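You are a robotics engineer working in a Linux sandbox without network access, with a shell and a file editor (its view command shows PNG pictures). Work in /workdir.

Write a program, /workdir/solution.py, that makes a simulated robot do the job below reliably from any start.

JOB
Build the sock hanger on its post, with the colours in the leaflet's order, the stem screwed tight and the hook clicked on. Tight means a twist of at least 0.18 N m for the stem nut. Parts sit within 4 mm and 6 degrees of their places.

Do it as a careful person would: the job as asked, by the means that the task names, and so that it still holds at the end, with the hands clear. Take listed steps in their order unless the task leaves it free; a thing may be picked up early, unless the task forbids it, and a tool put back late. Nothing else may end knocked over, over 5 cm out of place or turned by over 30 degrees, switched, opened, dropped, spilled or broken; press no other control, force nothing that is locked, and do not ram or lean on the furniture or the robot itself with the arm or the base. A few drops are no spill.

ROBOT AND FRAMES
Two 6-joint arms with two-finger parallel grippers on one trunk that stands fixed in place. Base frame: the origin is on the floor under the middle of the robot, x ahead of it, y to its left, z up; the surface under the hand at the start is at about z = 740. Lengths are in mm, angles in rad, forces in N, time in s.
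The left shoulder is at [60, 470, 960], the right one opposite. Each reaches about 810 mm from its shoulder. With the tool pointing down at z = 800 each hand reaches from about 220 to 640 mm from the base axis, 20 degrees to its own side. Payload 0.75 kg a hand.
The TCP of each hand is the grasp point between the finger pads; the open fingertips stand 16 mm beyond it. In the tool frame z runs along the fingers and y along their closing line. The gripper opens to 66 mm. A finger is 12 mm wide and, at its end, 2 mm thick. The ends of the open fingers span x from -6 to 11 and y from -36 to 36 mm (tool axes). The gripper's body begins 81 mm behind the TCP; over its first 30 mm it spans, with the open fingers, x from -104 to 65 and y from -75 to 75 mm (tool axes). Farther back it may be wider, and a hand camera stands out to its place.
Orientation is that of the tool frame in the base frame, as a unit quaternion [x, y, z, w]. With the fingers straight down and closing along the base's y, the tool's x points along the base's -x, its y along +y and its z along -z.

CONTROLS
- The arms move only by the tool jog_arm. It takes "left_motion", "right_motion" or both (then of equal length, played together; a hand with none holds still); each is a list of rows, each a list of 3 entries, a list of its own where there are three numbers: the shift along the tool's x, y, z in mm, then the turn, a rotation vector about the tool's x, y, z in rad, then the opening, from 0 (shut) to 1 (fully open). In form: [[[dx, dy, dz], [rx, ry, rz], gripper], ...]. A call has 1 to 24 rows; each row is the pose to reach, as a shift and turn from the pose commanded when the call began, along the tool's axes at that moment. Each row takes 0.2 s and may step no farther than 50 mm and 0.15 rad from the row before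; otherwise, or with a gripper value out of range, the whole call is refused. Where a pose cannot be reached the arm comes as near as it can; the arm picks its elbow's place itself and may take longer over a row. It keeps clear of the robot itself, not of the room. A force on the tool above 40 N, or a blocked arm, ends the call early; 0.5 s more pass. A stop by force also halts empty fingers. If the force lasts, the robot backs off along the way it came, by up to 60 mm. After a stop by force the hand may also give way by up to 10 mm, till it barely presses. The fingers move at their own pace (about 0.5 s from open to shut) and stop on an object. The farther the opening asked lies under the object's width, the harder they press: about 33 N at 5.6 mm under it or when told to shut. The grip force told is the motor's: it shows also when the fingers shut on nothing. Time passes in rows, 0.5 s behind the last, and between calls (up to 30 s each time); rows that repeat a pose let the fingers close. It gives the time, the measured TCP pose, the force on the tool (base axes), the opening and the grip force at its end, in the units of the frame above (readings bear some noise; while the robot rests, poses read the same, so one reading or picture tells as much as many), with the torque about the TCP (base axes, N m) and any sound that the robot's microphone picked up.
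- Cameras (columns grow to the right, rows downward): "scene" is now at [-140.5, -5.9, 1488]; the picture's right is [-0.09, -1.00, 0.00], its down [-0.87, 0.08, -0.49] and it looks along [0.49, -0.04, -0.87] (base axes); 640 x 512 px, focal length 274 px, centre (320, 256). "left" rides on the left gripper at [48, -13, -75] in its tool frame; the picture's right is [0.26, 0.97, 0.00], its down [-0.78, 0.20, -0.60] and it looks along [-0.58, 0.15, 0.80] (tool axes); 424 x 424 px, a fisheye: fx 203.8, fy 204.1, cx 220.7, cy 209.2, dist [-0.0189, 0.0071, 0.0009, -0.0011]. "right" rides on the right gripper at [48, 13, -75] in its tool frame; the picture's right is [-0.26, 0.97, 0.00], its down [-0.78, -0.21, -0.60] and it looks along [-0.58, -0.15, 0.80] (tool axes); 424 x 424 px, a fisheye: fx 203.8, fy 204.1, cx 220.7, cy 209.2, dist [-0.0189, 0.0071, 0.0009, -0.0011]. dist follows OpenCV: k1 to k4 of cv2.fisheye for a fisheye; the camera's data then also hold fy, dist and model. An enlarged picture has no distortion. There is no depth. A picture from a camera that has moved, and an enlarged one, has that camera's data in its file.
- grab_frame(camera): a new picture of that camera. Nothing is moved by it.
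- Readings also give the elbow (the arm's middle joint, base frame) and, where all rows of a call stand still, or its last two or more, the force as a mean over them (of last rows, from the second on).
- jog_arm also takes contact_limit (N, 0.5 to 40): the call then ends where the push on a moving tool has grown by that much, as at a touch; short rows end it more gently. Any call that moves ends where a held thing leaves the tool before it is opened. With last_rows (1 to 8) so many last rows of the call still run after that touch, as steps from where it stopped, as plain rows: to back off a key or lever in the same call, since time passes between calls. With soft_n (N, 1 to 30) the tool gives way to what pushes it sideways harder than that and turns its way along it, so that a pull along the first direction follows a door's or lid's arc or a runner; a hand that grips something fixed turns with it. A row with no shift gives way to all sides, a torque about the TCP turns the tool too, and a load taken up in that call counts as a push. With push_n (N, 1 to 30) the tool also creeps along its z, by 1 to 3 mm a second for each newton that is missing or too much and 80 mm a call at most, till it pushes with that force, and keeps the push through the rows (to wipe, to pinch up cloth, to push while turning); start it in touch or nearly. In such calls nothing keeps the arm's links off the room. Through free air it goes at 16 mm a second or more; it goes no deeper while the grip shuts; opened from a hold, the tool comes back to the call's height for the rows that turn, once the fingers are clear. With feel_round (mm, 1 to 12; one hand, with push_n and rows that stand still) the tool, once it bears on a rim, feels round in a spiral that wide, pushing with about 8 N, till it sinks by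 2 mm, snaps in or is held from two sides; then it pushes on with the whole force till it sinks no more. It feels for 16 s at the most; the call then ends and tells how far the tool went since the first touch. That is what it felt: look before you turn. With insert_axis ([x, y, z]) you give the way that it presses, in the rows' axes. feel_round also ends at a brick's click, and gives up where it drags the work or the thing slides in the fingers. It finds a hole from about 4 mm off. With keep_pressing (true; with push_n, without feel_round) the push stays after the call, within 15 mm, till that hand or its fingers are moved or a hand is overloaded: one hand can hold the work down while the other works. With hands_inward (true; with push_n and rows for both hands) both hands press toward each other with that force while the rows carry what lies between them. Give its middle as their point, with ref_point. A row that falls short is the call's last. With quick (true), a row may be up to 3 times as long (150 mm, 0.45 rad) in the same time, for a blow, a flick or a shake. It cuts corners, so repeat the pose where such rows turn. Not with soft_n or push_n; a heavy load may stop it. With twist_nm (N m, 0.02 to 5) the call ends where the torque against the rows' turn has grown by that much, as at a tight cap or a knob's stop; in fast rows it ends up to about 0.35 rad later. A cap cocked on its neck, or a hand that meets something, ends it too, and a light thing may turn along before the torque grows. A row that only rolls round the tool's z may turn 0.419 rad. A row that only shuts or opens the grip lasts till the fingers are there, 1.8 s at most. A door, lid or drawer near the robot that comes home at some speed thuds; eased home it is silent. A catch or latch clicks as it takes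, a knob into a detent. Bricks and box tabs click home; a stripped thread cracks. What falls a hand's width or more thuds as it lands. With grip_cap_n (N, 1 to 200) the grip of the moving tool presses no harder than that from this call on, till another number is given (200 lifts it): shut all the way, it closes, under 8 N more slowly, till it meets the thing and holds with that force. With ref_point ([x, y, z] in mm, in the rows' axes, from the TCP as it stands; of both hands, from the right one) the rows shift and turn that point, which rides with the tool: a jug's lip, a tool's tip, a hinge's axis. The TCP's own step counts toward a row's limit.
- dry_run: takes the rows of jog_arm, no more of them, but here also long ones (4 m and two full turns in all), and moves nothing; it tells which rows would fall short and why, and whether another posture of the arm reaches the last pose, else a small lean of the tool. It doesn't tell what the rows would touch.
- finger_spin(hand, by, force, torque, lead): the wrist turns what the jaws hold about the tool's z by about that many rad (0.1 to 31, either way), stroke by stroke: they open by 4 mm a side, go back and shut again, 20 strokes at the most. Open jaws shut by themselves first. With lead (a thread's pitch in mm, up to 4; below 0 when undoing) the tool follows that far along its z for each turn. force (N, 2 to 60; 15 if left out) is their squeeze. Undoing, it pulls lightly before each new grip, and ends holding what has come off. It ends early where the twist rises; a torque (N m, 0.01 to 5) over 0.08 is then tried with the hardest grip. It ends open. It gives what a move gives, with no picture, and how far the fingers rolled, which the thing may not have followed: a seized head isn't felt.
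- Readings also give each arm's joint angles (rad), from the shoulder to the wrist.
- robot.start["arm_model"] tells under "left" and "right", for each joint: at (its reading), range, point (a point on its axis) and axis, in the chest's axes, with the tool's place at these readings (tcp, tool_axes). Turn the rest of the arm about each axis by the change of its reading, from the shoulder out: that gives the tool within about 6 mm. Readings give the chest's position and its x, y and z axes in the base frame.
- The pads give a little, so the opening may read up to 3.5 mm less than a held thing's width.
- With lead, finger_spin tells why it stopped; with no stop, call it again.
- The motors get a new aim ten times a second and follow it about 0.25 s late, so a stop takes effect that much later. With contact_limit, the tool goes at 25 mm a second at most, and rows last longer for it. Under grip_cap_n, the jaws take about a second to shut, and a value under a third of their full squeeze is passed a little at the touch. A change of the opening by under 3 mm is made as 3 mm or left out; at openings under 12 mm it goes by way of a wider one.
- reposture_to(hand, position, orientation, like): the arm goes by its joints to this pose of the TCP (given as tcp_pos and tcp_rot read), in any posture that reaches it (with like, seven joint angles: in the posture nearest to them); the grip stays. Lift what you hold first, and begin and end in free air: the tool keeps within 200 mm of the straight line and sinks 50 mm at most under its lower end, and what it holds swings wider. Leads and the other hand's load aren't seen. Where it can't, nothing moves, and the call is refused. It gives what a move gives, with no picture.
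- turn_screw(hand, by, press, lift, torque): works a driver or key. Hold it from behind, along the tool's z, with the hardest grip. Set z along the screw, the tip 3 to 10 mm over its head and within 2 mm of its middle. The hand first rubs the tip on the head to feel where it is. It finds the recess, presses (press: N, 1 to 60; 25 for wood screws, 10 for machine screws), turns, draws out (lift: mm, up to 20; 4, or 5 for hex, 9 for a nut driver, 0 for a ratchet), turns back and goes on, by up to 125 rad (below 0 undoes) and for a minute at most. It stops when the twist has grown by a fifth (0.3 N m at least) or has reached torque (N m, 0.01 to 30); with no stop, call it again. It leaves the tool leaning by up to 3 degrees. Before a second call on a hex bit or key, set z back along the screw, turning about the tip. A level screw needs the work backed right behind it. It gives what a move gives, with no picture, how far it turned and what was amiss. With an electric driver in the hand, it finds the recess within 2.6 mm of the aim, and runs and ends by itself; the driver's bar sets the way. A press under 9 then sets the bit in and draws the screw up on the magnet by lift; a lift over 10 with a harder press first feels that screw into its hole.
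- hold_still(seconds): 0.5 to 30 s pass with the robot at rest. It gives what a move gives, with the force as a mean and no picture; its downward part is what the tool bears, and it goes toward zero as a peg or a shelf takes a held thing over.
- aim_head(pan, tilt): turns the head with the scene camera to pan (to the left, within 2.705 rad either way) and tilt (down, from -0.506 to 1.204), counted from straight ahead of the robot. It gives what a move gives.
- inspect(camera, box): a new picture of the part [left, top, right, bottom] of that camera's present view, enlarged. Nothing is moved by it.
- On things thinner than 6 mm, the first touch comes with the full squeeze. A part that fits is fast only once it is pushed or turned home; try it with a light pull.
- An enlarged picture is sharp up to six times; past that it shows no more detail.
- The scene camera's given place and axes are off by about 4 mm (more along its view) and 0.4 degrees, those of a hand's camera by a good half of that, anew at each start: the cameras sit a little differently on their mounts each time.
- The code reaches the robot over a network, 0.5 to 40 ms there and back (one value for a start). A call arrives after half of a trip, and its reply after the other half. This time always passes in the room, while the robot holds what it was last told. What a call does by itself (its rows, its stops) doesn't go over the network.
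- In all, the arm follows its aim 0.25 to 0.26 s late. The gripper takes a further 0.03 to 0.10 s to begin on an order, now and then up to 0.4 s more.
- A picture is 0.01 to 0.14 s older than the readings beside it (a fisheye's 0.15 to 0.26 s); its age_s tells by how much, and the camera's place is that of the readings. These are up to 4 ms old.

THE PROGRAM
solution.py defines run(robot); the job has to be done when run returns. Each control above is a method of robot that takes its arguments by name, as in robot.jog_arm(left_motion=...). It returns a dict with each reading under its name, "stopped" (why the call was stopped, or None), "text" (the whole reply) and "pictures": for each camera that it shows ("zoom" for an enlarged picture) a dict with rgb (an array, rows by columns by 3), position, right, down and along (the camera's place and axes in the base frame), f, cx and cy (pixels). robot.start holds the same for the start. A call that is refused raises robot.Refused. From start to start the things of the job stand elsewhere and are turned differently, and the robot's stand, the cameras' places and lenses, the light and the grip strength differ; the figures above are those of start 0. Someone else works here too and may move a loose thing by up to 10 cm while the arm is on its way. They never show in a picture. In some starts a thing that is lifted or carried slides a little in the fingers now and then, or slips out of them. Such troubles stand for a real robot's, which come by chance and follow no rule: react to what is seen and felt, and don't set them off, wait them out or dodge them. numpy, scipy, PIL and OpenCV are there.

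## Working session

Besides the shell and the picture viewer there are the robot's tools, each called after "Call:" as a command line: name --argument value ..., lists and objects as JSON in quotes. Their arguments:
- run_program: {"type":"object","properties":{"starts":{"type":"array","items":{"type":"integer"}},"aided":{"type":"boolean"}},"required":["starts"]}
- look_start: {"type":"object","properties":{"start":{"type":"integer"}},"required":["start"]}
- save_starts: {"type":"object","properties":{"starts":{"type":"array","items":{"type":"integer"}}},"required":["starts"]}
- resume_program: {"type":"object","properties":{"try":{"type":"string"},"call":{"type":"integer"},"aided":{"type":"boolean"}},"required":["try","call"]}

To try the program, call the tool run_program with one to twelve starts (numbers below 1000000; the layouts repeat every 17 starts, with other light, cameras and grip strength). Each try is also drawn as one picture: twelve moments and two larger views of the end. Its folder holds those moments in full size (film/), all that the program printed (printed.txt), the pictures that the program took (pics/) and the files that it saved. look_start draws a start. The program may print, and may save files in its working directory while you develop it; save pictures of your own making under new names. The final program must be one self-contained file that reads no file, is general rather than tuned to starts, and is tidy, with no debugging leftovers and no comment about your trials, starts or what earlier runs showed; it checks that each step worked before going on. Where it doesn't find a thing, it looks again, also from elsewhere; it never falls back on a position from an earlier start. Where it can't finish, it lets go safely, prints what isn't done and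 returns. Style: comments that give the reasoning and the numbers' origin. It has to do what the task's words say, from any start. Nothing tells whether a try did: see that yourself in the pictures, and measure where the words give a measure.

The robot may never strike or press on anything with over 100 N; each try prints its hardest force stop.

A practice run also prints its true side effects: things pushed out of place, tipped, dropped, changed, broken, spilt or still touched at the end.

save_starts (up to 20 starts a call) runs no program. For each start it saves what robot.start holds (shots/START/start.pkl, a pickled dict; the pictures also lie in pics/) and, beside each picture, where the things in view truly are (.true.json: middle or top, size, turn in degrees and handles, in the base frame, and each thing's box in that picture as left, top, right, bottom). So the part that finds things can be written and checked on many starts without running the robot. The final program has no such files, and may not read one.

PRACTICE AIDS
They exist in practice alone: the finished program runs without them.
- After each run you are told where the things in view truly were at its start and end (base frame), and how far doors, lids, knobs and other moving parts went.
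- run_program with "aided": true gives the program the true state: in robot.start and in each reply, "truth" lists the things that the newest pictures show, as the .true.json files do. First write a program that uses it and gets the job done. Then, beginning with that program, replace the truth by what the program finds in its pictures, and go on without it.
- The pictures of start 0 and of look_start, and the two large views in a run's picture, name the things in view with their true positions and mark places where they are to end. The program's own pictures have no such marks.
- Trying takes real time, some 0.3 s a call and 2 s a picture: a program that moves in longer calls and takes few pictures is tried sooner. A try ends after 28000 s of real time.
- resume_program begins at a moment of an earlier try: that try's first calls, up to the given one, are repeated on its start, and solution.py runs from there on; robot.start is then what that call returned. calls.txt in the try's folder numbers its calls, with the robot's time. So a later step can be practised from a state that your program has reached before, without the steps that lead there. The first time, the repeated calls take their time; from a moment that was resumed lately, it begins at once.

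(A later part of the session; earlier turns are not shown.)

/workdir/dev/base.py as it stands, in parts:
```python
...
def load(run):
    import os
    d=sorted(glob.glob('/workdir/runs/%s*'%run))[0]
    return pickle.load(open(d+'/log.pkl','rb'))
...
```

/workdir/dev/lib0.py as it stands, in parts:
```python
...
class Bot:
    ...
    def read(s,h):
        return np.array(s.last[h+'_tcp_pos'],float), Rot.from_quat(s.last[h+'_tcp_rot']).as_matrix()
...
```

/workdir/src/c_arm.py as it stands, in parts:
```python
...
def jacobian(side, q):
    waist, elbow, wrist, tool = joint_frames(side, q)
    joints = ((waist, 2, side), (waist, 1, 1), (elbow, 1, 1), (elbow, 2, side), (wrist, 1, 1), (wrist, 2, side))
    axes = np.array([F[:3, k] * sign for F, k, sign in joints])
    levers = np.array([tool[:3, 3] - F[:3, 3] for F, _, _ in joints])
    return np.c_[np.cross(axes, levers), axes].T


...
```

```bash
cd /workdir && cat $(ls -d runs/* | tail -1)/say.txt
```

```text
 543 plan hook right [0,13/-0o] 1.2 
 549 sight hook 2 0.74 [ 1.29 -3.64  2.15] mm [-1.76 -2.38 -0.57] deg
 555 close right width 17.0 [-1.59  1.35  1.35] mm [-0.1   0.05 -0.23] deg
 557 way 9 [0.33 0.33 0.33 0.33 0.33 0.33 0.34 0.44 0.48 0.8  0.95]
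 565 watch [255  15 200   0] 2.9
 572 measure [0.65 0.49 0.77 0.73 0.66 0.71 0.61 0.6 ] [178 127 177 170 132  97  20  18] tool [-0.88  0.88  1.65] mm [ 0.13  0.55 -0.05] deg part [-2.42  0.56 -0.9 ] mm [-0.55  0.85 -0.33] deg
 578 measure [0.54 0.48 0.74 0.67 0.73 0.72 0.   0.58] [ 92 130 163 145  97  92   0  15] tool [-0.52  0.4  -0.94] mm [ 0.12 -1.02 -1.04] deg part [0.56 0.12 0.11] mm [ 0.65 -0.09 -0.36] deg
 584 measure [0.66 0.48 0.79 0.73 0.65 0.72 0.65 0.58] [182 130 174 156 135  92  21  15] tool [ 0.39 -0.01  0.72] mm [-0.25  0.85  1.41] deg part [-0.32 -0.08 -0.01] mm [-0.36 -0.27 -0.08] deg
 587    hover [-0.83 -0.76 15.59] tilt [ 0.31 -0.  ] lag [  3 -29 -12  -9  -2   3] F [-1.5 -4.1 -4. ] M [0.18 0.16 0.22] w 17.0  
 590    pressed [0.4  0.36 2.09] tilt [-0.31 -0.22] lag [ 1  2 -1  0 -3  5] F [0.8 2.4 6.2] M [-0.13  0.05 -0.33] w 17.0  
 591 measure [0.53 0.5  0.72 0.65 0.73 0.7  0.   0.54] [ 95 134 131 107  79  88   0  11] tool [0.06 0.1  0.09] mm [ 0.4  -0.06 -1.45] deg part [-0.07 -0.14  0.35] mm [-0.12 -0.45 -0.59] deg
 591    measured [0.39 0.27 2.54] tilt [-0.9  -0.42] lag [ 1  2 -2  2 -3  5] F [0.6 2.4 7. ] M [-0.12  0.02 -0.3 ] w 17.0  
 593    push 4 [-0.44 -0.13  2.19] tilt [ 0.01 -1.27] lag [ 2  7 11 31 -9  7] F [ 0.4  1.2 12.3] M [-0.26 -0.43 -0.14] w 17.0  
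 593 joint angles: [1.1, 0.742, 0.0, 1.269, -1.285, 0.99, 1.787] | right_elbow: [171.9, -250.0, 1141.1] | right joints allow a turn about the tool's z of: [1.222, -4.712] | chest position: [-0.4, -0.2, 960.1] | chest axes: [[1.0, 0.0, 0.0002], [0.0, 1.0, 0.0], [-0.0002, 0.0, 1.0]] | head pan, tilt: [-0.065, 0.852] ['stopped', 'text', 'time_s', 'chest position', 'chest axes', 'head pan, tilt', 'pictures']
 594    push 8 [-2.03 -0.84  1.3 ] tilt [ 2.4  -3.62] lag [ 7 26 15 57  1  8] F [ 4.8  6.  17.8] M [-0.37 -0.6  -0.17] w 17.0  
 594 0.728, 0.0, 1.267, -1.229, 0.974, 1.784] | right_elbow: [173.1, -252.9, 1144.0] | right joints allow a turn about the tool's z of: [1.222, -4.712] | chest position: [-0.3, -0.1, 960.1] | chest axes: [[1.0, 0.0, 0.0002], [0.0, 1.0, -0.0001], [-0.0002, 0.0001, 1.0]] | head pan, tilt: [-0.065, 0.852] | heard: snap 
 595    push 12 [-23.41  -7.63 -49.17] tilt [11.36 -5.98] lag [0 0 0 0 0 0] F [-0.9 -2.6  0.6] M [0.3  0.18 0.2 ] w 0.0  stopped in row 3 (right hand): the held thing left the tool; the commanded pose is now the measured one
 595 right joints allow a turn about the tool's z of: [1.222, -4.712] | chest position: [-0.2, -0.2, 960.1] | chest axes: [[1.0, 0.0, 0.0], [0.0, 1.0, 0.0], [0.0, 0.0, 1.0]] | head pan, tilt: [-0.065, 0.852] | stopped in row 3 (right hand): the held thing left the tool; the commanded pose is now the measured one 
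 597    push 16 [ -57.44  -19.47 -106.3 ] tilt [21.72 -9.51] lag [ 1 -4 -4 -1 -6 -1] F [-0.5  0.9  3.5] M [-0.2  -0.05 -0.1 ] w 0.0  
 597 ght_joint angles: [1.093, 0.796, 0.0, 1.316, -0.833, 0.953, 1.775] | right_elbow: [178.1, -243.3, 1127.1] | right joints allow a turn about the tool's z of: [1.222, -4.712] | chest position: [-0.2, -0.2, 960.1] | chest axes: [[1.0, 0.0, 0.0], [0.0, 1.0, 0.0], [0.0, 0.0, 1.0]] | head pan, tilt: [-0.065, 0.852] 
 599    push 20 [-105.02  -32.09 -163.01] tilt [ 31.96 -13.83] lag [ 1 -3 -2  2 -3  1] F [0.3 2.6 4.2] M [-0.35 -0.06 -0.09] w 0.0  
 599 ight_joint angles: [1.093, 0.84, 0.0, 1.346, -0.567, 0.949, 1.742] | right_elbow: [181.0, -237.0, 1115.8] | right joints allow a turn about the tool's z of: [1.222, -4.712] | chest position: [-0.2, -0.2, 960.1] | chest axes: [[1.0, 0.0, 0.0], [0.0, 1.0, 0.0], [0.0, 0.0, 1.0]] | head pan, tilt: [-0.065, 0.852] 
 600    push 24 [-114.31  -33.6  -169.59] tilt [ 36.15 -23.49] lag [ 60  55  44  64  16 -17] F [16.5  7.4 35.2] M [-0.24 -0.38  0.07] w 0.0  
 600 gles: [1.031, 0.834, 0.0, 1.33, -0.325, 0.946, 1.698] | right_elbow: [195.2, -244.9, 1117.0] | right joints allow a turn about the tool's z of: [1.396, -4.712] | chest position: [-0.3, 0.0, 960.1] | chest axes: [[1.0, 0.0, 0.0001], [0.0, 1.0, -0.0002], [-0.0001, 0.0002, 1.0]] | head pan, tilt: [-0.065, 0.852] 
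 601    push 28 [-114.26  -32.4  -168.69] tilt [ 36.4  -23.82] lag [0 0 0 0 0 0] F [3.3 4.  0.2] M [ 0.05  0.1  -0.02] w 0.0  stopped in row 2 (right hand): the force on the tool passed its limit at 46 N (the readings are from after the stop); the commanded pose is now the measured one
 601 960.1] | chest axes: [[1.0, 0.0, 0.0], [0.0, 1.0, 0.0], [0.0, 0.0, 1.0]] | head pan, tilt: [-0.065, 0.852] | stops so far: 1, the hardest at 46 N | stopped in row 2 (right hand): the force on the tool passed its limit at 46 N (the readings are from after the stop); the commanded pose is now the measured one 
 603    slack [-114.71  -32.1  -168.68] tilt [ 36.51 -23.8 ] lag [  0 -24  -4  -4  -1   4] F [-2.  -3.4 -2.1] M [ 0.25 -0.21  0.1 ] w 0.0  
 604 measure [0.01 0.   0.   0.47 0.   0.75 0.   0.  ] [ 39  51   0 165   0  57   0   0] tool [ 0.01 -0.   -0.  ] mm [-0. -0.  0.] deg part [-0.3   0.31 -0.14] mm [-0.03 -0.13 -0.04] deg
 604    measured [-114.62  -32.   -168.49] tilt [ 36.5  -23.82] lag [  0 -24  -4  -4  -1   4] F [-2.1 -3.6 -1.7] M [ 0.27 -0.24  0.08] w 0.0  
 605    pull 1 [-113.45  -30.83 -164.38] tilt [ 36.38 -23.84] lag [  0 -38  -5  -6   1   2] F [ 7.8 12.5 -6. ] M [-0.26  0.22 -0.09] w 0.0  
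 606    pull 2 [-111.15  -29.76 -159.67] tilt [ 36.14 -23.69] lag [  0 -40  -7 -10  -1   4] F [ 5.2  8.4 -7.4] M [-0.04  0.1  -0.09] w 0.0  
 608    pull 3 [-105.93  -28.94 -152.1 ] tilt [ 35.58 -23.09] lag [  0 -38  -9  -4  -1   6] F [ 3.8  7.6 -7.3] M [-0.21  0.17 -0.12] w 0.0  
 608    slack [-105.54  -28.4  -151.87] tilt [ 35.5  -23.26] lag [  1 -24  -4  -1   1  -1] F [-3.4 -5.8 -2.1] M [ 0.27 -0.03  0.03] w 0.0  
 613 measure [0.08 0.02 0.   0.47 0.   0.74 0.   0.  ] [256  88   0 167   0  57   0   0] tool [-4.29  0.3  -9.58] mm [ 1.69 -0.23 -0.74] deg part [7.8  2.45 7.62] mm [-1.62  0.14  1.73] deg
 613 free [-108.49  -27.76 -149.89] mm [46.58 21.09 58.51] deg
 613 done
```

```bash
cd /workdir && export OMP_NUM_THREADS=1 OPENBLAS_NUM_THREADS=1 && sed -n 1,30p dev/base.py | cut -c1-200 && cat > /tmp/k.py <<'EOF'
import pickle, numpy as np
exec(open('/workdir/src/a_geometry.py').read()); exec(open('/workdir/src/c_arm.py').read())
np.set_printoptions(precision=2, suppress=True, linewidth=200)
for e in pickle.load(open('/workdir/runs/021_start1/log.pkl','rb')):
    if e['tag']=='state':
        J=jacobian(e['side'],e['q']); w=np.r_[e['F'],np.array(e['M'])*1000]
        print(e['lag'].round().astype(int), 'tau', -J.T@w/1000, 'F', e['F'], 'M', e['M'], 'Fz levers', J[2].round())
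EOF
python3 /tmp/k.py
```

```text
import glob, pickle, json, sys, time
for _f in sorted(glob.glob('/workdir/src/[a-y]_*.py')): exec(compile(open(_f).read(),_f,'exec'))
np.set_printoptions(precision=2, suppress=True, linewidth=200)
def draw(view, items, hiders=(), sc=1):
    im=view.rgb.astype(np.uint8)[:,:,::-1].copy()
    if sc!=1: im=cv2.resize(im,None,fx=sc,fy=sc,interpolation=cv2.INTER_CUBIC)
    for shape,T in items:
        t=Trace(shape,T,view,hiders)
        for (u,v),k in zip((t.uv+0.5)*sc-0.5,t.kind):
            cv2.circle(im,(int(u*16),int(v*16)),12,[(255,0,0),(0,0,255),(0,255,0)][k],-1,cv2.LINE_AA,4)
    return im
def sheet(ims,cols,out='/workdir/pics/m.png',sc=1):
    ims=[cv2.resize(i,None,fx=sc,fy=sc,interpolation=cv2.INTER_AREA) for i in ims] if sc!=1 else ims
    H=max(i.shape[0] for i in ims);W=max(i.shape[1] for i in ims); rows=(len(ims)+cols-1)//cols
    g=np.zeros((rows*H,cols*W,3),np.uint8)
    for k,i in enumerate(ims): g[k//cols*H:k//cols*H+i.shape[0],k%cols*W:k%cols*W+i.shape[1]]=i
    cv2.imwrite(out,g)
def label(im,t):
    cv2.putText(im,t,(3,16),0,0.55,(0,0,0),3); cv2.putText(im,t,(3,16),0,0.55,(0,255,255),1); return im
def reading(r,h): return pose(Rotation.from_quat(r[h+'_tcp_rot']).as_matrix(), r[h+'_tcp_pos'])
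def fmt(d): return '%s mm %s deg'%(np.round(d[:3],2),np.round(d[3:]/DEG,2))
def measure(make, x0, data, iters=4, sigma=1.5, hiders=None):
    """data: list of [views, T]; shape parameters x and poses are fitted together"""
    x=np.array(x0,float)
    for it in range(iters):
        S=make(x); A=np.eye(len(x))*1e-2; b=np.zeros(len(x))
        for n,d in enumerate(data):
            hd=hiders[n] if hiders else ()
            f=refine(S,d[1],d[0],d[1],d[2] if len(d)>2 else spread(10,10),hd,sigmas=(4,2,sigma)); d[1]=f.T
            Js=[];Gs=[];es=[];ws=[]
[  3 -29 -12  -9  -2   3] tau [ 0.79 -2.39 -2.23 -0.96 -0.32 -0.06] F [-1.5, -4.1, -4.0] M [0.18, 0.16, 0.22] Fz levers [   0. -597. -353. -148.   38.    0.]
[ 1  2 -1  0 -3  5] tau [-0.3   3.66  2.57  0.93 -0.17 -0.03] F [0.8, 2.4, 6.2] M [-0.13, 0.05, -0.33] Fz levers [   0. -598. -351. -146.   46.    0.]
[ 1  2 -2  2 -3  5] tau [-0.42  4.16  2.86  1.07 -0.18 -0.02] F [0.6, 2.4, 7.0] M [-0.12, 0.02, -0.3] Fz levers [   0. -598. -351. -146.   47.    0.]
[ 2  7 11 31 -9  7] tau [-0.17  7.36  4.55  2.25 -0.64  0.17] F [0.4, 1.2, 12.3] M [-0.26, -0.43, -0.14] Fz levers [   0. -597. -351. -145.   43.    0.]
[ 7 26 15 57  1  8] tau [-0.11 10.85  7.89  3.66  0.05  0.24] F [4.8, 6.0, 17.8] M [-0.37, -0.6, -0.17] Fz levers [   0. -597. -353. -142.   34.    0.]
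[0 0 0 0 0 0] tau [ 0.42  0.3  -0.33 -0.24 -0.16 -0.1 ] F [-0.9, -2.6, 0.6] M [0.3, 0.18, 0.2] Fz levers [   0. -582. -331. -127.   25.   -0.]
[ 1 -4 -4 -1 -6 -1] tau [-0.45  1.87  1.07  0.37 -0.1   0.05] F [-0.5, 0.9, 3.5] M [-0.2, -0.05, -0.1] Fz levers [   0. -556. -300. -103.   17.    0.]
[ 1 -3 -2  2 -3  1] tau [-0.61  2.4   1.67  0.42  0.12  0.06] F [0.3, 2.6, 4.2] M [-0.35, -0.06, -0.09] Fz levers [   0. -524. -261.  -71.   14.    0.]
[ 60  55  44  64  16 -17] tau [ 4.57 21.37 14.46  3.94  2.48  0.09] F [16.5, 7.4, 35.2] M [-0.24, -0.38, 0.07] Fz levers [   0. -522. -259.  -43.   -1.    0.]
[0 0 0 0 0 0] tau [ 0.16  1.13  1.89  0.16  0.99 -0.02] F [3.3, 4.0, 0.2] M [0.05, 0.1, -0.02] Fz levers [   0. -523. -261.  -41.   -2.    0.]
[  0 -24  -4  -4  -1   4] tau [ 0.12 -1.57 -1.64 -0.09 -0.46  0.02] F [-2.0, -3.4, -2.1] M [0.25, -0.21, 0.1] Fz levers [   0. -523. -261.  -41.   -2.    0.]
[  0 -24  -4  -4  -1   4] tau [ 0.16 -1.38 -1.59 -0.07 -0.48 -0.01] F [-2.1, -3.6, -1.7] M [0.27, -0.24, 0.08] Fz levers [   0. -523. -261.  -41.   -2.   -0.]
[  0 -38  -5  -6   1   2] tau [-0.52 -0.56  3.35  0.09  2.53 -0.01] F [7.8, 12.5, -6.0] M [-0.26, 0.22, -0.09] Fz levers [   0. -525. -264.  -42.   -4.    0.]
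[  0 -40  -7 -10  -1   4] tau [-0.35 -2.07  1.45 -0.13  1.8  -0.07] F [5.2, 8.4, -7.4] M [-0.04, 0.1, -0.09] Fz levers [   0. -527. -267.  -43.   -5.   -0.]
[  0 -38  -9  -4  -1   6] tau [-0.7  -2.56  0.72 -0.29  1.35 -0.04] F [3.8, 7.6, -7.3] M [-0.21, 0.17, -0.12] Fz levers [   0. -530. -272.  -46.   -7.    0.]
[  1 -24  -4  -1   1  -1] tau [ 0.38 -2.12 -2.68 -0.36 -1.07 -0.05] F [-3.4, -5.8, -2.1] M [0.27, -0.03, 0.03] Fz levers [   0. -531. -273.  -46.   -8.    0.]
```

```bash
cd /workdir && cat src/b_vision.py
```

```text
# ---------------------------------------------------------------------------
# Shapes: convex solids (for hiding and clearance) with the edges that a camera sees
# ---------------------------------------------------------------------------

CREASE, OUTLINE, HOLE = 0, 1, 2


class Shape:
    def __init__(self, colour, spacing=1.5, halo=1.0):
        self.colour, self.spacing = colour, spacing
        self.halo = halo                      # margin by which it hides what lies behind it
        self.solids = []                      # planes (normal, offset): inside is n.x <= offset
        self.sharp = np.zeros((0, 9))         # point, tangent, way into a hole (zero if none)
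        self.round = np.zeros((0, 7))         # axis point, axis, radius: outline depends on the view
        self.eased = np.zeros((0, 13))        # rounded edge: as round, with the two faces' normals
        self.corners = np.zeros((0, 3))
        self.hulls = []
        self.painted = None                   # how many of the solids have the colour, if not all

    def _along(self, a, b):
        n = max(2, int(norm(b - a) / self.spacing))
        return a + np.outer(np.linspace(0, 1, n + 2)[1:-1], b - a), np.tile(unit(b - a), (n, 1))

    def line(self, a, b, into=(0, 0, 0)):
        P, T = self._along(np.asarray(a, float), np.asarray(b, float))
        self.sharp = np.vstack([self.sharp, np.c_[P, T, np.tile(into, (len(P), 1))]])
        return self

    def ring(self, r, z, frame=np.eye(4), hole=False):
        a = np.linspace(0, 2 * np.pi, max(12, int(2 * np.pi * r / self.spacing)), endpoint=False)
        out = np.c_[np.cos(a), np.sin(a), 0 * a]
        R = frame[:3, :3].T
        rows = np.c_[apply(frame, r * out + z * EZ), np.cross(EZ, out) @ R, -out @ R * hole]
        self.sharp = np.vstack([self.sharp, rows])
        return self

    def solid(self, points):
        hull = ConvexHull(np.asarray(points, float))
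        self.hulls.append(hull)
        self.solids.append(np.unique(hull.equations.round(5), axis=0) * [1, 1, 1, -1])
        self.corners = np.vstack([self.corners, hull.points])
        return self

    def prism(self, outline, z0, z1, frame=np.eye(4), edges="bts"):
        """A convex prism; edges names those to be seen: bottom, top, sides."""
        low, high = (apply(frame, np.c_[outline, np.full(len(outline), z)]) for z in (z0, z1))
        for i in range(len(low)):
            for key, a, b in (("b", low[i - 1], low[i]), ("t", high[i - 1], high[i]),
                              ("s", low[i], high[i])):
                if key in edges:
                    self.line(a, b)
        return self.solid(np.vstack([low, high]))

    def box(self, x, y, z, frame=np.eye(4), edges="bts"):
        outline = [(x[0], y[0]), (x[1], y[0]), (x[1], y[1]), (x[0], y[1])]
        return self.prism(outline, z[0], z[1], frame, edges)

    def rounded_box(self, x, y, z, r, open_end=None):
        """A box with edges rounded by r; the face (axis, 0 or 1) named open_end has no edges."""
        ends = np.array([x, y, z], float) + [r, -r]
        points = []
        for index in itertools.product((0, 1), repeat=3):
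            corner, normals = ends[(0, 1, 2), index], np.diag(2.0 * np.array(index) - 1)
            points += list(corner + r * normals)
            for k in range(3):
                faces = [(j, index[j]) for j in range(3) if j != k]
                if index[k] == 0 and open_end not in faces:
                    P, T = self._along(corner, corner + np.eye(3)[k] * (ends[k, 1] - ends[k, 0]))
                    rest = np.r_[r, normals[faces[0][0]], normals[faces[1][0]]]
                    self.eased = np.vstack([self.eased, np.c_[P, T, np.tile(rest, (len(P), 1))]])
        return self.solid(points)

    def rod(self, a, b, r):
        P, T = self._along(np.asarray(a, float), np.asarray(b, float))
        self.round = np.vstack([self.round, np.c_[P, T, np.full(len(P), r)]])
        return self

    def cylinder(self, r, z0, z1, frame=np.eye(4), edges="bts"):
        self.prism(polygon(20, r), z0, z1, frame, "")
        for key, z in (("b", z0), ("t", z1)):
            if key in edges:
                self.ring(r, z, frame)
        if "s" in edges:
            self.rod(apply(frame, z0 * EZ), apply(frame, z1 * EZ), r)
        return self

    def skin(self):
        """Points on the surface, 3 mm apart near the origin and sparser farther out."""
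        cloud = [self.corners]
        for hull in self.hulls:
            for a, b, c in hull.points[hull.simplices]:
                n = min(24, int(max(norm(b - a), norm(c - a), norm(c - b)) / 3) + 1)
                i, j = np.triu_indices(n + 1)
                cloud.append(a + np.outer(j / n, b - a) + np.outer(i / n, c - b))
        cloud = np.vstack(cloud)
        cell = 3 * 2 ** np.floor(np.log2(1 + np.linalg.norm(cloud, axis=1, keepdims=True) / 25))
        first = np.unique(np.c_[np.floor(cloud / cell), cell], axis=0, return_index=True)[1]
        return np.vstack([cloud[first], self.corners[::max(1, len(self.corners) // 100)]])

    def distance(self, P, most):
        """How far the points (a column each) lie outside the shape at least; most for those far from it."""
        far = np.full(P.shape[1], most, np.float32)
        for hull, planes in zip(self.hulls, self.solids):
            low, high = np.float32([hull.min_bound, hull.max_bound])[..., None]
            boxed = np.sqrt((np.maximum(np.maximum(low - P, P - high), 0) ** 2).sum(0))
            near = np.nonzero(boxed < far)[0]
            outside = (np.float32(planes[:, :3]) @ P[:, near] - np.float32(planes[:, 3:])).max(0)
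            far[near] = np.minimum(far[near], np.where(boxed[near] > 0, np.maximum(outside, boxed[near]), outside))
        return far

    def blocks(self, eye, P, grow=0.0, beyond=False):
        """Which sight lines from eye to the points (or on past them) meet the shape."""
        hit = np.zeros(len(P), bool)
        for planes in self.solids:
            room = planes[:, 3] + grow - planes[:, :3] @ eye
            rate = (P - eye) @ planes[:, :3].T
            t = room / np.where(np.abs(rate) < 1e-9, 1e-9, rate)
            enter = np.where(rate <= -1e-9, t, 0).max(1)
            leave = np.where(rate > -1e-9, t, np.inf).min(1)
            # A camera is not hidden by its own housing.
            hit |= (enter < (leave if beyond else np.minimum(leave, 1))) & (room.min() < 0)
        return hit

    def edges(self, eye):
        """Edge points seen from eye: place, way across the edge (outward), and kind."""
        C, A, r = self.round[:, :3], self.round[:, 3:6], self.round[:, 6:]
        to_eye = eye - C - A * ((eye - C) * A).sum(1, keepdims=True)
        k = np.minimum(r / np.maximum(np.linalg.norm(to_eye, axis=1, keepdims=True), 1e-6), 0.9)
        near, side = C + r * k * unit(to_eye), r * np.sqrt(1 - k * k) * np.cross(A, unit(to_eye))
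        # A glossy face seen at under 11 degrees mirrors the room: the colour ends where it begins.
        facing = (self.eased[:, 7:].reshape(-1, 2, 3) * unit(eye - self.eased[:, None, :3])).sum(2)
        E, facing = self.eased[facing.max(1) > 0.2], facing[facing.max(1) > 0.2][..., None]
        faces = E[:, 7:].reshape(-1, 2, 3)
        share = np.where(facing.prod(1, keepdims=True) < 0, np.abs(facing[:, ::-1]), 1)
        P = np.vstack([self.sharp[:, :3], near + side, near - side,
                       E[:, :3] + E[:, 6:7] * unit((faces * share).sum(1))])
        tangent = np.vstack([self.sharp[:, 3:6], A, A, E[:, 3:6]])
        into, mirror = np.zeros((2, len(P), 3))
        into[:len(self.sharp)] = self.sharp[:, 6:]
        mirror[len(P) - len(E):] = (faces * ((facing > 0) & (facing <= 0.2))).sum(1)
        across = np.cross(tangent, unit(P - eye))
        seen = ~self.blocks(eye, P, -0.15) & (np.linalg.norm(across, axis=1) > 0.1)
        P, across, into, mirror = P[seen], unit(across[seen]), into[seen], mirror[seen]
        ahead, behind = (self.blocks(eye, P + s * across, beyond=True) for s in (0.7, -0.7))
        kind = np.where(into.any(1), HOLE, np.where((ahead != behind) | mirror.any(1), OUTLINE, CREASE))
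        turn = np.where((into - mirror).any(1), (across * (into - mirror)).sum(1) > 0, ahead)
        return P, np.where(turn[:, None], -across, across), kind


def polygon(n, r, start=0.0):
    a = start + np.arange(n) * 2 * np.pi / n
    return r * np.c_[np.cos(a), np.sin(a)]


# ---------------------------------------------------------------------------
# Pictures
# ---------------------------------------------------------------------------

# Chroma (ln R/G, ln B/G) is left alone by shading, while sheen and overexposure pale it. So
# each colour is a line from pale to deep, sampled from pictures in many lights.
CHROMA = {"blue": [(-0.03, 0.17), (-0.52, 0.42), (-1.0, 0.65)],
          "teal": [(-0.28, -0.06), (-1.6, 0.0)],
          "green": [(-0.15, -0.3), (-0.55, -0.58), (-0.9, -0.9)],
          "yellow": [(0.02, -0.52), (0.1, -0.85), (0.24, -1.2), (0.2, -2.0)],
          "pink": [(0.22, 0.06), (0.5, 0.22), (0.85, 0.15)],
          "white": [(-0.02, 0.02), (0.09, -0.14)],
          "wood": [(0.06, -0.28), (0.25, -0.38), (0.48, -0.66)],
          "brick": [(0.36, -0.24), (0.7, -0.35)]}
CHROMA_STEP, CHROMA_ZERO = 0.02, 100


def chroma_tables():
    """For each colour, its share of every chroma: the nearer its line, the larger."""
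    grid = (np.stack(np.meshgrid(*[np.arange(160)] * 2), -1) - CHROMA_ZERO) * CHROMA_STEP
    pull = {}
    for name, line in CHROMA.items():
        line, far = np.array(line), []
        for a, b in zip(line, line[1:]):
            t = np.clip((grid - a) @ (b - a) / ((b - a) @ (b - a)), 0, 1)
            far.append(((grid - a - t[..., None] * (b - a)) ** 2).sum(2))
        pull[name] = 1 / (np.min(far, 0) + 0.04 ** 2) ** 2
    return {name: (p / sum(pull.values())).astype(np.float32) for name, p in pull.items()}


CHROMA_TABLES = chroma_tables()


class View:
    """A distortion-free picture; camera is its pose (right, down, along) in the frame in use."""

    def __init__(self, picture):
        self.rgb = np.asarray(picture["rgb"], np.float32)
        self.f = float(picture["f"])
        self.centre = np.array([picture["cx"], picture["cy"]], float) - 0.5
        axes = np.array([picture[k] for k in ("right", "down", "along")], float).T
        self.camera = pose(Rotation.from_matrix(axes).as_matrix(), picture["position"])
        self.size = np.array(self.rgb.shape[1::-1])
        self.smooth = cv2.GaussianBlur(self.rgb, (0, 0), 0.9)
        self.hiders = []                      # the gripper that carries the camera
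        self._likeness = {}

    def project(self, P):
        Q = apply(inv(self.camera), P)
        return self.f * Q[..., :2] / np.maximum(Q[..., 2:], 1e-3) + self.centre

    def on_level(self, uv, z):
        """Where the pixels' sight lines meet the level z."""
        flat = (np.asarray(uv, float) - self.centre) / self.f
        way = np.concatenate([flat, np.ones_like(flat[..., :1])], -1) @ self.camera[:3, :3].T
        return self.camera[:3, 3] + way * (z - self.camera[2, 3]) / way[..., 2:]

    def inside(self, uv, margin=3):
        return ((uv >= margin) & (uv < self.size - 1 - margin)).all(-1)

    def covered(self, things):
        """Per pixel, 1 where one of these (shape, pose) shows."""
        mask = np.zeros(self.rgb.shape[:2], np.float32)
        for shape, T in things + self.hiders:
            for hull in shape.hulls:
                P = apply(T, hull.points)
                if apply(inv(self.camera), P)[:, 2].min() > 10:
                    cv2.fillConvexPoly(mask, cv2.convexHull(self.project(P).round().astype(np.int32)), 1)
        return mask

    def likeness(self, colour):
        """Per pixel, 0 to 1: how much it looks like that colour."""
        if colour not in self._likeness:
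            L = np.log(self.smooth + 6)
            dark = 1 / (1 + (self.smooth.max(2) / 75) ** 8)
            table = CHROMA_TABLES[{"red wood": "wood", "black": "white"}.get(colour, colour)]
            like = sample(table, (L[..., ::2] - L[..., 1:2]) / CHROMA_STEP + CHROMA_ZERO)
            if colour in ("white", "black"):              # neither has a chroma
                like = like * (1 - dark) if colour == "white" else dark
            if colour == "red wood" and like.max() > 0.5:  # its ln R/B is 0.23 above the table's
                red = L[..., 0] - L[..., 2]
                like *= np.clip((red - np.median(red[like > 0.5]) - 0.06) / 0.12, 0, 1)
            self._likeness[colour] = like.astype(np.float32)
        return self._likeness[colour]


def sample(image, uv):
    uv = uv.astype(np.float32)
    return cv2.remap(image, uv[..., 0], uv[..., 1], cv2.INTER_LINEAR, borderMode=cv2.BORDER_REPLICATE)


# ---------------------------------------------------------------------------
# Fitting a shape's edges to pictures
# ---------------------------------------------------------------------------

class Trace:
    """The shape's visible edge points in one view, and the picture's edges across each of them."""

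    def __init__(self, shape, T, view, hiders):
        eye = view.camera[:3, 3]
        P, across, kind = shape.edges(apply(inv(T), eye))
        W = apply(T, P)
        keep = view.inside(view.project(W)) & (apply(inv(view.camera), W)[:, 2] > 15)
        for other, at in list(hiders) + view.hiders:
            keep &= ~other.blocks(apply(inv(at), eye), apply(inv(at), W), other.halo)
        self.view, self.colour = view, shape.colour
        self.P, self.kind, W, across = P[keep], kind[keep], W[keep], across[keep] @ T[:3, :3].T
        self.uv = view.project(W)
        along = unit(view.project(W + 0.1 * unit(np.cross(across, W - eye))) - self.uv)
        self.normal = along[:, ::-1] * [1, -1]
        self.normal *= np.sign(((view.project(W + 0.1 * across) - self.uv) * self.normal).sum(1))[:, None]
        self.along = along
        # Blur and sheen make an outline swell or shrink: by this many pixels, likely within 0.25 mm.
        self.swell, self.swell_size = 0.0, 0.25 * view.f / max(norm(T[:3, 3] - eye), 1)

    def search(self, reach):
        """Find the colour steps within reach pixels, each with a weight for how well it suits."""
        s = np.arange(-reach - 4, reach + 5)
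        line = self.uv[:, None] + s[:, None] * self.normal[:, None]
        rgb = sum(sample(self.view.smooth, line + k * self.along[:, None]) for k in (-2, 0, 2)) / 3
        step = (rgb[:, 2:] - rgb[:, :-2]) / 2
        strength = np.linalg.norm(step, axis=2)
        before, at, after = strength[:, 2:-4], strength[:, 3:-3], strength[:, 4:-2]
        peak = (at >= before) & (at > after)
        self.offset = s[4:-4] + 0.5 * (before - after) / np.minimum(before - 2 * at + after, -1e-6) * peak
        contrast = at / (np.linalg.norm(rgb[:, 4:-4], axis=2) + 30)
        like = sample(self.view.likeness(self.colour), line)
        inner, outer = like[:, 1:-7], like[:, 7:-1]
        kind = self.kind[:, None]
        suits = np.where(kind == OUTLINE, inner * (1 - 0.8 * outer),
                         np.where(kind == HOLE, outer * (step[:, 3:-3].sum(2) > 0), 0.6 * inner * outer))
        full = np.where(kind == CREASE, 0.012, 0.025)     # contrast per pixel of a clear edge
        self.weight = peak * suits * contrast ** 2 / (contrast ** 2 + full ** 2)

    def residuals(self, T, sigma, centre):
        """Per point: how far its edge lies off, how sure that is, and the effect of a nudge of T."""
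        camera = self.view.camera
        W = apply(T, self.P)
        Q = apply(inv(camera), W)
        moved = ((self.view.project(W) - self.uv) * self.normal).sum(1)
        off = self.offset - (moved + self.swell * (self.kind == OUTLINE))[:, None]
        w = self.weight * np.exp(-0.5 * (off / sigma) ** 2)
        total = w.sum(1)
        slope = np.c_[self.normal, -(self.normal * Q[:, :2]).sum(1) / Q[:, 2]] * self.view.f / Q[:, 2:]
        slope = slope @ camera[:3, :3].T
        return ((w * off).sum(1) / (total + 1e-9), total / (total + 0.2),
                np.c_[slope, np.cross(W - centre, slope)])

    def best_shifts(self, reach, count):
        """The picture shifts, up to reach pixels, that lay the most edge points on fitting edges."""
        k = 3                                             # a third of the size is fine enough here
        small = lambda image: cv2.resize(image, None, fx=1 / k, fy=1 / k, interpolation=cv2.INTER_AREA)
        like = small(self.view.likeness(self.colour))
        light = np.log(small(self.view.smooth).mean(2) + 10)
        n = int(reach / k) + 1
        slopes = [[np.pad(g, n + 1) for g in np.gradient(cv2.GaussianBlur(image, (0, 0), 1.0))[::-1]]
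                  for image in (like, light)]
        like = np.pad(cv2.dilate(like, np.ones((3, 3))), n + 1)
        score = np.zeros((2 * n + 1, 2 * n + 1))
        for (u, v), (nu, nv), kind in zip(((self.uv - 1) / k).round().astype(int) + 1, self.normal, self.kind):
            part = np.s_[v:v + 2 * n + 1, u:u + 2 * n + 1]
            gu, gv = slopes[int(kind != OUTLINE)]
            rise = gu[part] * nu + gv[part] * nv
            if kind == OUTLINE:
                score += np.clip(-rise / 0.15, -0.3, 1)
            elif kind == HOLE:
                score += np.clip(rise / 0.10, -0.3, 1) * like[part]
            else:
                score += 0.2 * np.clip(np.abs(rise) / 0.03, 0, 1) * like[part]
        v, u = np.nonzero(score == cv2.dilate(score, np.ones((5, 5))))
        order = np.argsort(-score[v, u])[:count]
        return [k * np.array([u[i] - n, v[i] - n], float) for i in order]


def spread(mm, deg, T=np.eye(4), centre=None):
    """The covariance of a nudge about a centre, from standard deviations along and about T's axes."""
    B = np.kron(np.eye(2), T[:3, :3])
    if centre is not None:
        B[:3, 3:] = np.cross(B[3:, 3:].T, centre - T[:3, 3]).T
    return B @ np.diag(np.r_[np.broadcast_to(mm, 3), np.broadcast_to(deg, 3) * DEG] ** 2.0) @ B.T


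def adjust(bodies, hiders, views, covs, centre, start=None, sigmas=(8, 4, 2, 1.2)):
    """Find the nudges about a centre that lay the bodies' edges on the pictures' edges.

    There is one unknown nudge for each covariance in covs. Bodies and hiders are (shape, pose,
    mix) and views (view, mix), where mix tells which of the nudges move that thing. The window
    in which edges count narrows from round to round. Returns the nudges and, by body and
    view, the share of the edge points that fit and their number.
    """
    n, prior = len(covs), np.linalg.inv(block_diag(*covs))
    x = np.zeros((n, 6)) if start is None else np.array(start, float)
    for sigma in sigmas:
        traces = []
        for v, (view, riding) in enumerate(views):
            things = [(shape, nudged(T, np.subtract(mix, riding) @ x, centre)) for shape, T, mix in bodies + hiders]
            for b, (shape, T, mix) in enumerate(bodies):
                trace = Trace(*things[b], view, things[:b] + things[b + 1:])
                if len(trace.P) > 5:
                    trace.search(int(3 * sigma) + 2)
                    traces.append((b, v, trace, T, np.subtract(mix, riding)))
        shares, counts = np.zeros((2, len(bodies), len(views)))
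        for _ in range(5):
            # Each trace's swell is one more unknown.
            H = block_diag(prior, np.diag([trace.swell_size ** -2 for _, _, trace, _, _ in traces]))
            g = -H @ np.r_[x.ravel(), [trace.swell for _, _, trace, _, _ in traces]]
            for k, (b, v, trace, T, mix) in enumerate(traces):
                off, sure, J = trace.residuals(nudged(T, mix @ x, centre), sigma, centre)
                outline = trace.kind == OUTLINE
                J = np.c_[np.kron(mix[None], J), np.outer(outline, np.eye(len(traces))[k])]
                # Errors along an edge go together: a view counts as some 40 independent points.
                w = sure * min(1.0, 40 / len(off)) / (0.5 * sigma) ** 2
                H += J.T @ (J * w[:, None])
                g += J.T @ (w * off)
                counts[b, v] = (trace.kind != CREASE).sum()
                shares[b, v] = sure[trace.kind != CREASE].sum() / (counts[b, v] + 5)
            step = np.linalg.solve(H, g)
            x = x + step[:6 * n].reshape(n, 6)
            for (_, _, trace, _, _), change in zip(traces, step[6 * n:]):
                trace.swell += change
    return x, shares, counts


class Fit:
    """A fitted pose, the share of its edge points that lie on picture edges, and their number."""

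    def __init__(self, T, score, points):
        self.T, self.score, self.points = T, score, points


def refine(shape, guess, cov, views, hiders=(), start=np.zeros(6), sigmas=(8, 4, 2, 1.2)):
    """Fit one shape to pictures; cov is how unsure the guess is.

    The first camera is taken as known, and the others to 0.4 mm and 0.15 degrees against it.
    """
    mixes = np.eye(len(views))
    x, shares, counts = adjust([(shape, guess, mixes[0])], [(s, T, 0 * mixes[0]) for s, T in hiders],
                               list(zip(views, mixes * (1 - mixes[0]))), [cov] + [spread(0.4, 0.15)] * (len(views) - 1),
                               guess[:3, 3], np.outer(mixes[0], start), sigmas)
    return Fit(nudged(guess, x[0]), float((shares * counts).sum() / max(counts.sum(), 1)), int(counts.sum()))


def locate(shape, guess, cov, views, hiders=(), reach=0.0, tries=3, sigmas=(8, 4, 2, 1.2)):
    """Like refine, but first looks up to reach mm round the guess in the first view."""
    view, starts = views[0], [np.zeros(6)]
    trace = Trace(shape, guess, view, hiders)
    if reach and len(trace.P) > 5:
        per_px = apply(inv(view.camera) @ guess, trace.P.mean(0))[2] / view.f
        # Each shift in the picture is made by the likeliest nudge that gives it.
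        across = np.c_[view.camera[:3, :2].T, np.zeros((2, 3))]
        gain = cov @ across.T @ np.linalg.inv(across @ cov @ across.T)
        starts += [gain @ s * per_px for s in trace.best_shifts(reach / per_px, tries)]
    return max((refine(shape, guess, cov, views, hiders, start, sigmas) for start in starts),
               key=lambda fit: fit.score * min(1.0, fit.points / max(1, 0.5 * len(trace.P))) ** 0.5)


def search(shape, rests, views, hiders, area, count=3):
    """Fits of a shape that lies somewhere in an area (x and y ranges), the best first.

    rests are the ways it can lie: (pose, turns about the vertical). For each, the pictures are
    laid flat at its height and matched with its outline from above, at 2 mm a pixel.
    """
    grid = np.stack(np.meshgrid(*[np.arange(*ends, 2.0) for ends in area]), -1)
    likes = [view.likeness(shape.colour) * (1 - view.covered(hiders)) for view in views]
    hulls, fits = shape.hulls[:shape.painted], []
    for rest, turns in rests:
        body = apply(rest, np.vstack([hull.points for hull in hulls]))
        middle = (body.min(0) + body.max(0)) / 2
        points = np.dstack([grid, np.full(grid.shape[:2], middle[2])])
        plan = np.max([sample(like, view.project(points)) * view.inside(view.project(points))
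                       for view, like in zip(views, likes)], 0)
        n = int(np.linalg.norm((body - middle)[:, :2], axis=1).max() / 2) + 8
        poses, matches = [rot_z(turn) @ shift(*-middle[:2]) @ rest for turn in turns], []
        for T in poses:
            inner = np.zeros((2 * n + 1, 2 * n + 1), np.uint8)
            for hull in hulls:
                corners = (apply(T, hull.points)[:, :2] / 2 + n).round().astype(np.int32)
                cv2.fillConvexPoly(inner, cv2.convexHull(corners), 1)
            band = cv2.dilate(inner, np.ones((13, 13))) - cv2.dilate(inner, np.ones((5, 5)))
            matches.append(cv2.filter2D(plan, -1, inner / inner.sum() - 0.8 * band / band.sum(),
                                        borderType=cv2.BORDER_CONSTANT))
        matches = np.array(matches)
        for _ in range(count):
            k, v, u = np.unravel_index(matches.argmax(), matches.shape)
            if matches[k, v, u] < 0.25:
                break
            # Near this place, only the same thing turned well away is worth another try.
            alike = np.abs(wrap(np.array(turns) - turns[k])) < 50 * DEG
            matches[alike, max(v - n // 2, 0):v + n // 2, max(u - n // 2, 0):u + n // 2] = 0
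            guess = shift(*grid[v, u]) @ poses[k]
            view = min(views, key=lambda w: np.abs(w.project(points[v, u]) / w.size - 0.5).max())
            cov = spread([8, 8, 1.5], [1.5, 1.5, 8], shift(*points[v, u]), guess[:3, 3])
            fits.append(locate(shape, guess, cov, [view], hiders, 12, 1, (6, 3, 2, 1.2)))
    return sorted(fits, key=lambda fit: -fit.score)
```

```bash
cd /workdir && cat dev/fake.py dev/k1.py; tail -12 runs/016_start3/say.txt 2>/dev/null || tail -12 runs/016_start3/printed.txt
```

```text
exec(open('/workdir/dev/base.py').read())
class FakeRobot:
    class Refused(Exception): pass
    def __init__(s,n): s.start=pickle.load(open('/workdir/shots/%d/start.pkl'%n,'rb'))
def layout(n):
    W=World(FakeRobot(n)); W.things=W.things[:1]; things=[]
    for f in glob.glob('/workdir/shots/%d/pics/*.true.json'%n):
        for t in json.load(open(f))['things']:
            if not any(t['name']==u['name'] and t['centre']==u['centre'] for u in things): things.append(t)
    W.arms=[]
    for t in things:
        x,y,z=t['centre']; a=t['yaw']*DEG; n_=t['name']
        if 'peg arm' in n_:
            c=n_.split()[0]; T=shift(x,y,0)@rot_z(a)@shift(-66)@RACK_RESTS[0][0]
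            W.arms.append(W.add(c,ARMS[c],T,grasps=ARM_GRASPS)); W.add('rack',RACK,T@rot_y(-2*DEG))
        elif 'hub' in n_: W.hub=W.add('hub',HUB,shift(x,y,823)); W.add('post',POST,W.hub.T); W.add('leaflet',LEAFLET,shift(x+215,y,740)@LEAFLET_LEAN)
        elif 'disc' in n_: W.disc=W.add('disc',DISC,shift(x,y,740),DISC_RESTS,DISC_GRASPS)
        elif 'nut' in n_: W.nut=W.add('nut',NUT,shift(x,y)@rot_z(a+np.pi)@shift(-33)@NUT_RESTS[0][0],NUT_RESTS,NUT_GRASPS)
        elif 'hook' in n_: W.hook=W.add('hook',HOOK,shift(x,y,z-747)@rot_z(a-np.pi/2)@shift(-45)@HOOK_RESTS[0][0],HOOK_RESTS,HOOK_GRASPS)
        elif 'board' in n_: W.add('board',BOARD,shift(x,y,740)@rot_z(a+np.pi/2))
    return W
def gname(g): 
    z=g.T[:3,2]; p=apply(g.T,[3,0,10]); return 'x%.0f/%+.0f%s'%(p[0],np.arctan2(z[0],-z[2])/DEG,'t' if g.T[0,0]<0 else 'o')

def surveyed(n):
    W=World(FakeRobot(n)); D=pickle.load(open('/workdir/dev/worlds.pkl','rb'))[n]; k=len(W.things)
    for th,(name,T) in zip(W.things,D): th.T=T
    for name,T in D[k:]: W.add(name,dict(post=POST,leaflet=LEAFLET,rack=RACK,board=BOARD)[name],T)
    return W
exec(open('/workdir/dev/kin.py').read())
import traceback
VERBOSE=len(sys.argv)>2
for n in eval(sys.argv[1]):
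    W=surveyed(n); t=time.time(); ROWS[0]=0
    try:
        for h in W.hands: W.park(h)
        seats={W.disc:peg_seat(W.hub.T,14.4,48,[]),W.nut:peg_seat(W.hub.T,32.4,48,[]),W.hook:peg_seat(W.hub.T,84.4,98.4,[])}
        for p,s in seats.items(): T=p.T; clear_away(W,p,s); (T is not p.T) and print('  ',n,p.name,'->',apply(p.T,middle(p.shape))[:2].round(),'%.0fs'%(time.time()-t))
        for c,a in [('blue', 90.0), ('green', 135.0), ('yellow', 0.0), ('pink', 45.0)]: mount_pair(W,c,a*DEG)
        for p,s in seats.items():
            h=fetch(W,p,s); way=present(W,h,s); h.follow(h.line(way[-1]@inv(p.held))); p.T=way[-1]; p.mounted=True; let_go(h)
        print(n,'ok rows',ROWS[0],'%.0fs'%(time.time()-t))
    except Trouble as e: print(n,'TROUBLE',e,'%.0fs'%(time.time()-t))
 402 close right width 10.9 [0.15 0.1  0.51] mm [-0.04 -0.02 -0.  ] deg
 418 watch [270  15 240   0] 2.5
 424 measure [0.72 0.78 0.72 0.66] [ 37 251 183 159] tool [-0.66 -0.59 -0.88] mm [-0.79 -0.17  0.52] deg part [-3.02  0.18 -4.56] mm [0.31 2.92 0.44] deg
 430 measure [0.72 0.73 0.71 0.67] [ 34 235 166 148] tool [-0.2  -0.01 -0.31] mm [ 0.1  -0.15 -0.08] deg part [0.36 0.37 0.14] mm [ 0.29 -0.14 -0.14] deg
 439   deep [0.45 0.49 7.88] mm [ 0.17 -0.06  0.41] deg
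 440 measure [0.7  0.75 0.77 0.69] [ 35 212 150 150] tool [0.07 0.72 0.79] mm [ 0.    0.56 -1.17] deg part [ 0.09 -0.63 -0.63] mm [-0.48 -0.49 -0.18] deg
 447 measure [0.74 0.78 0.79 0.67] [ 77 200 172 147] tool [-0.07 -0.88 -1.22] mm [ 0.21 -0.84 -0.03] deg part [-0.43  0.    0.63] mm [0.11 0.73 0.44] deg
 447   seated True [ 0.42 -0.    0.67] mm [-0.12  1.27  0.43] deg
 447 plan pink peg arm right [3,9/-10t] 2.6 
 458 sight pink peg arm 0.76 [-1.73 -0.13  2.6 ] mm [-0.58  1.2   0.18] deg
 462 close right width 10.9 [-0.18 -0.91  0.08] mm [-0.09 -0.23  0.32] deg
 464 TROUBLE the right arm was stopped: stopped in row 6 (right hand): the held thing left the tool; the commanded pose is now the measured one
```

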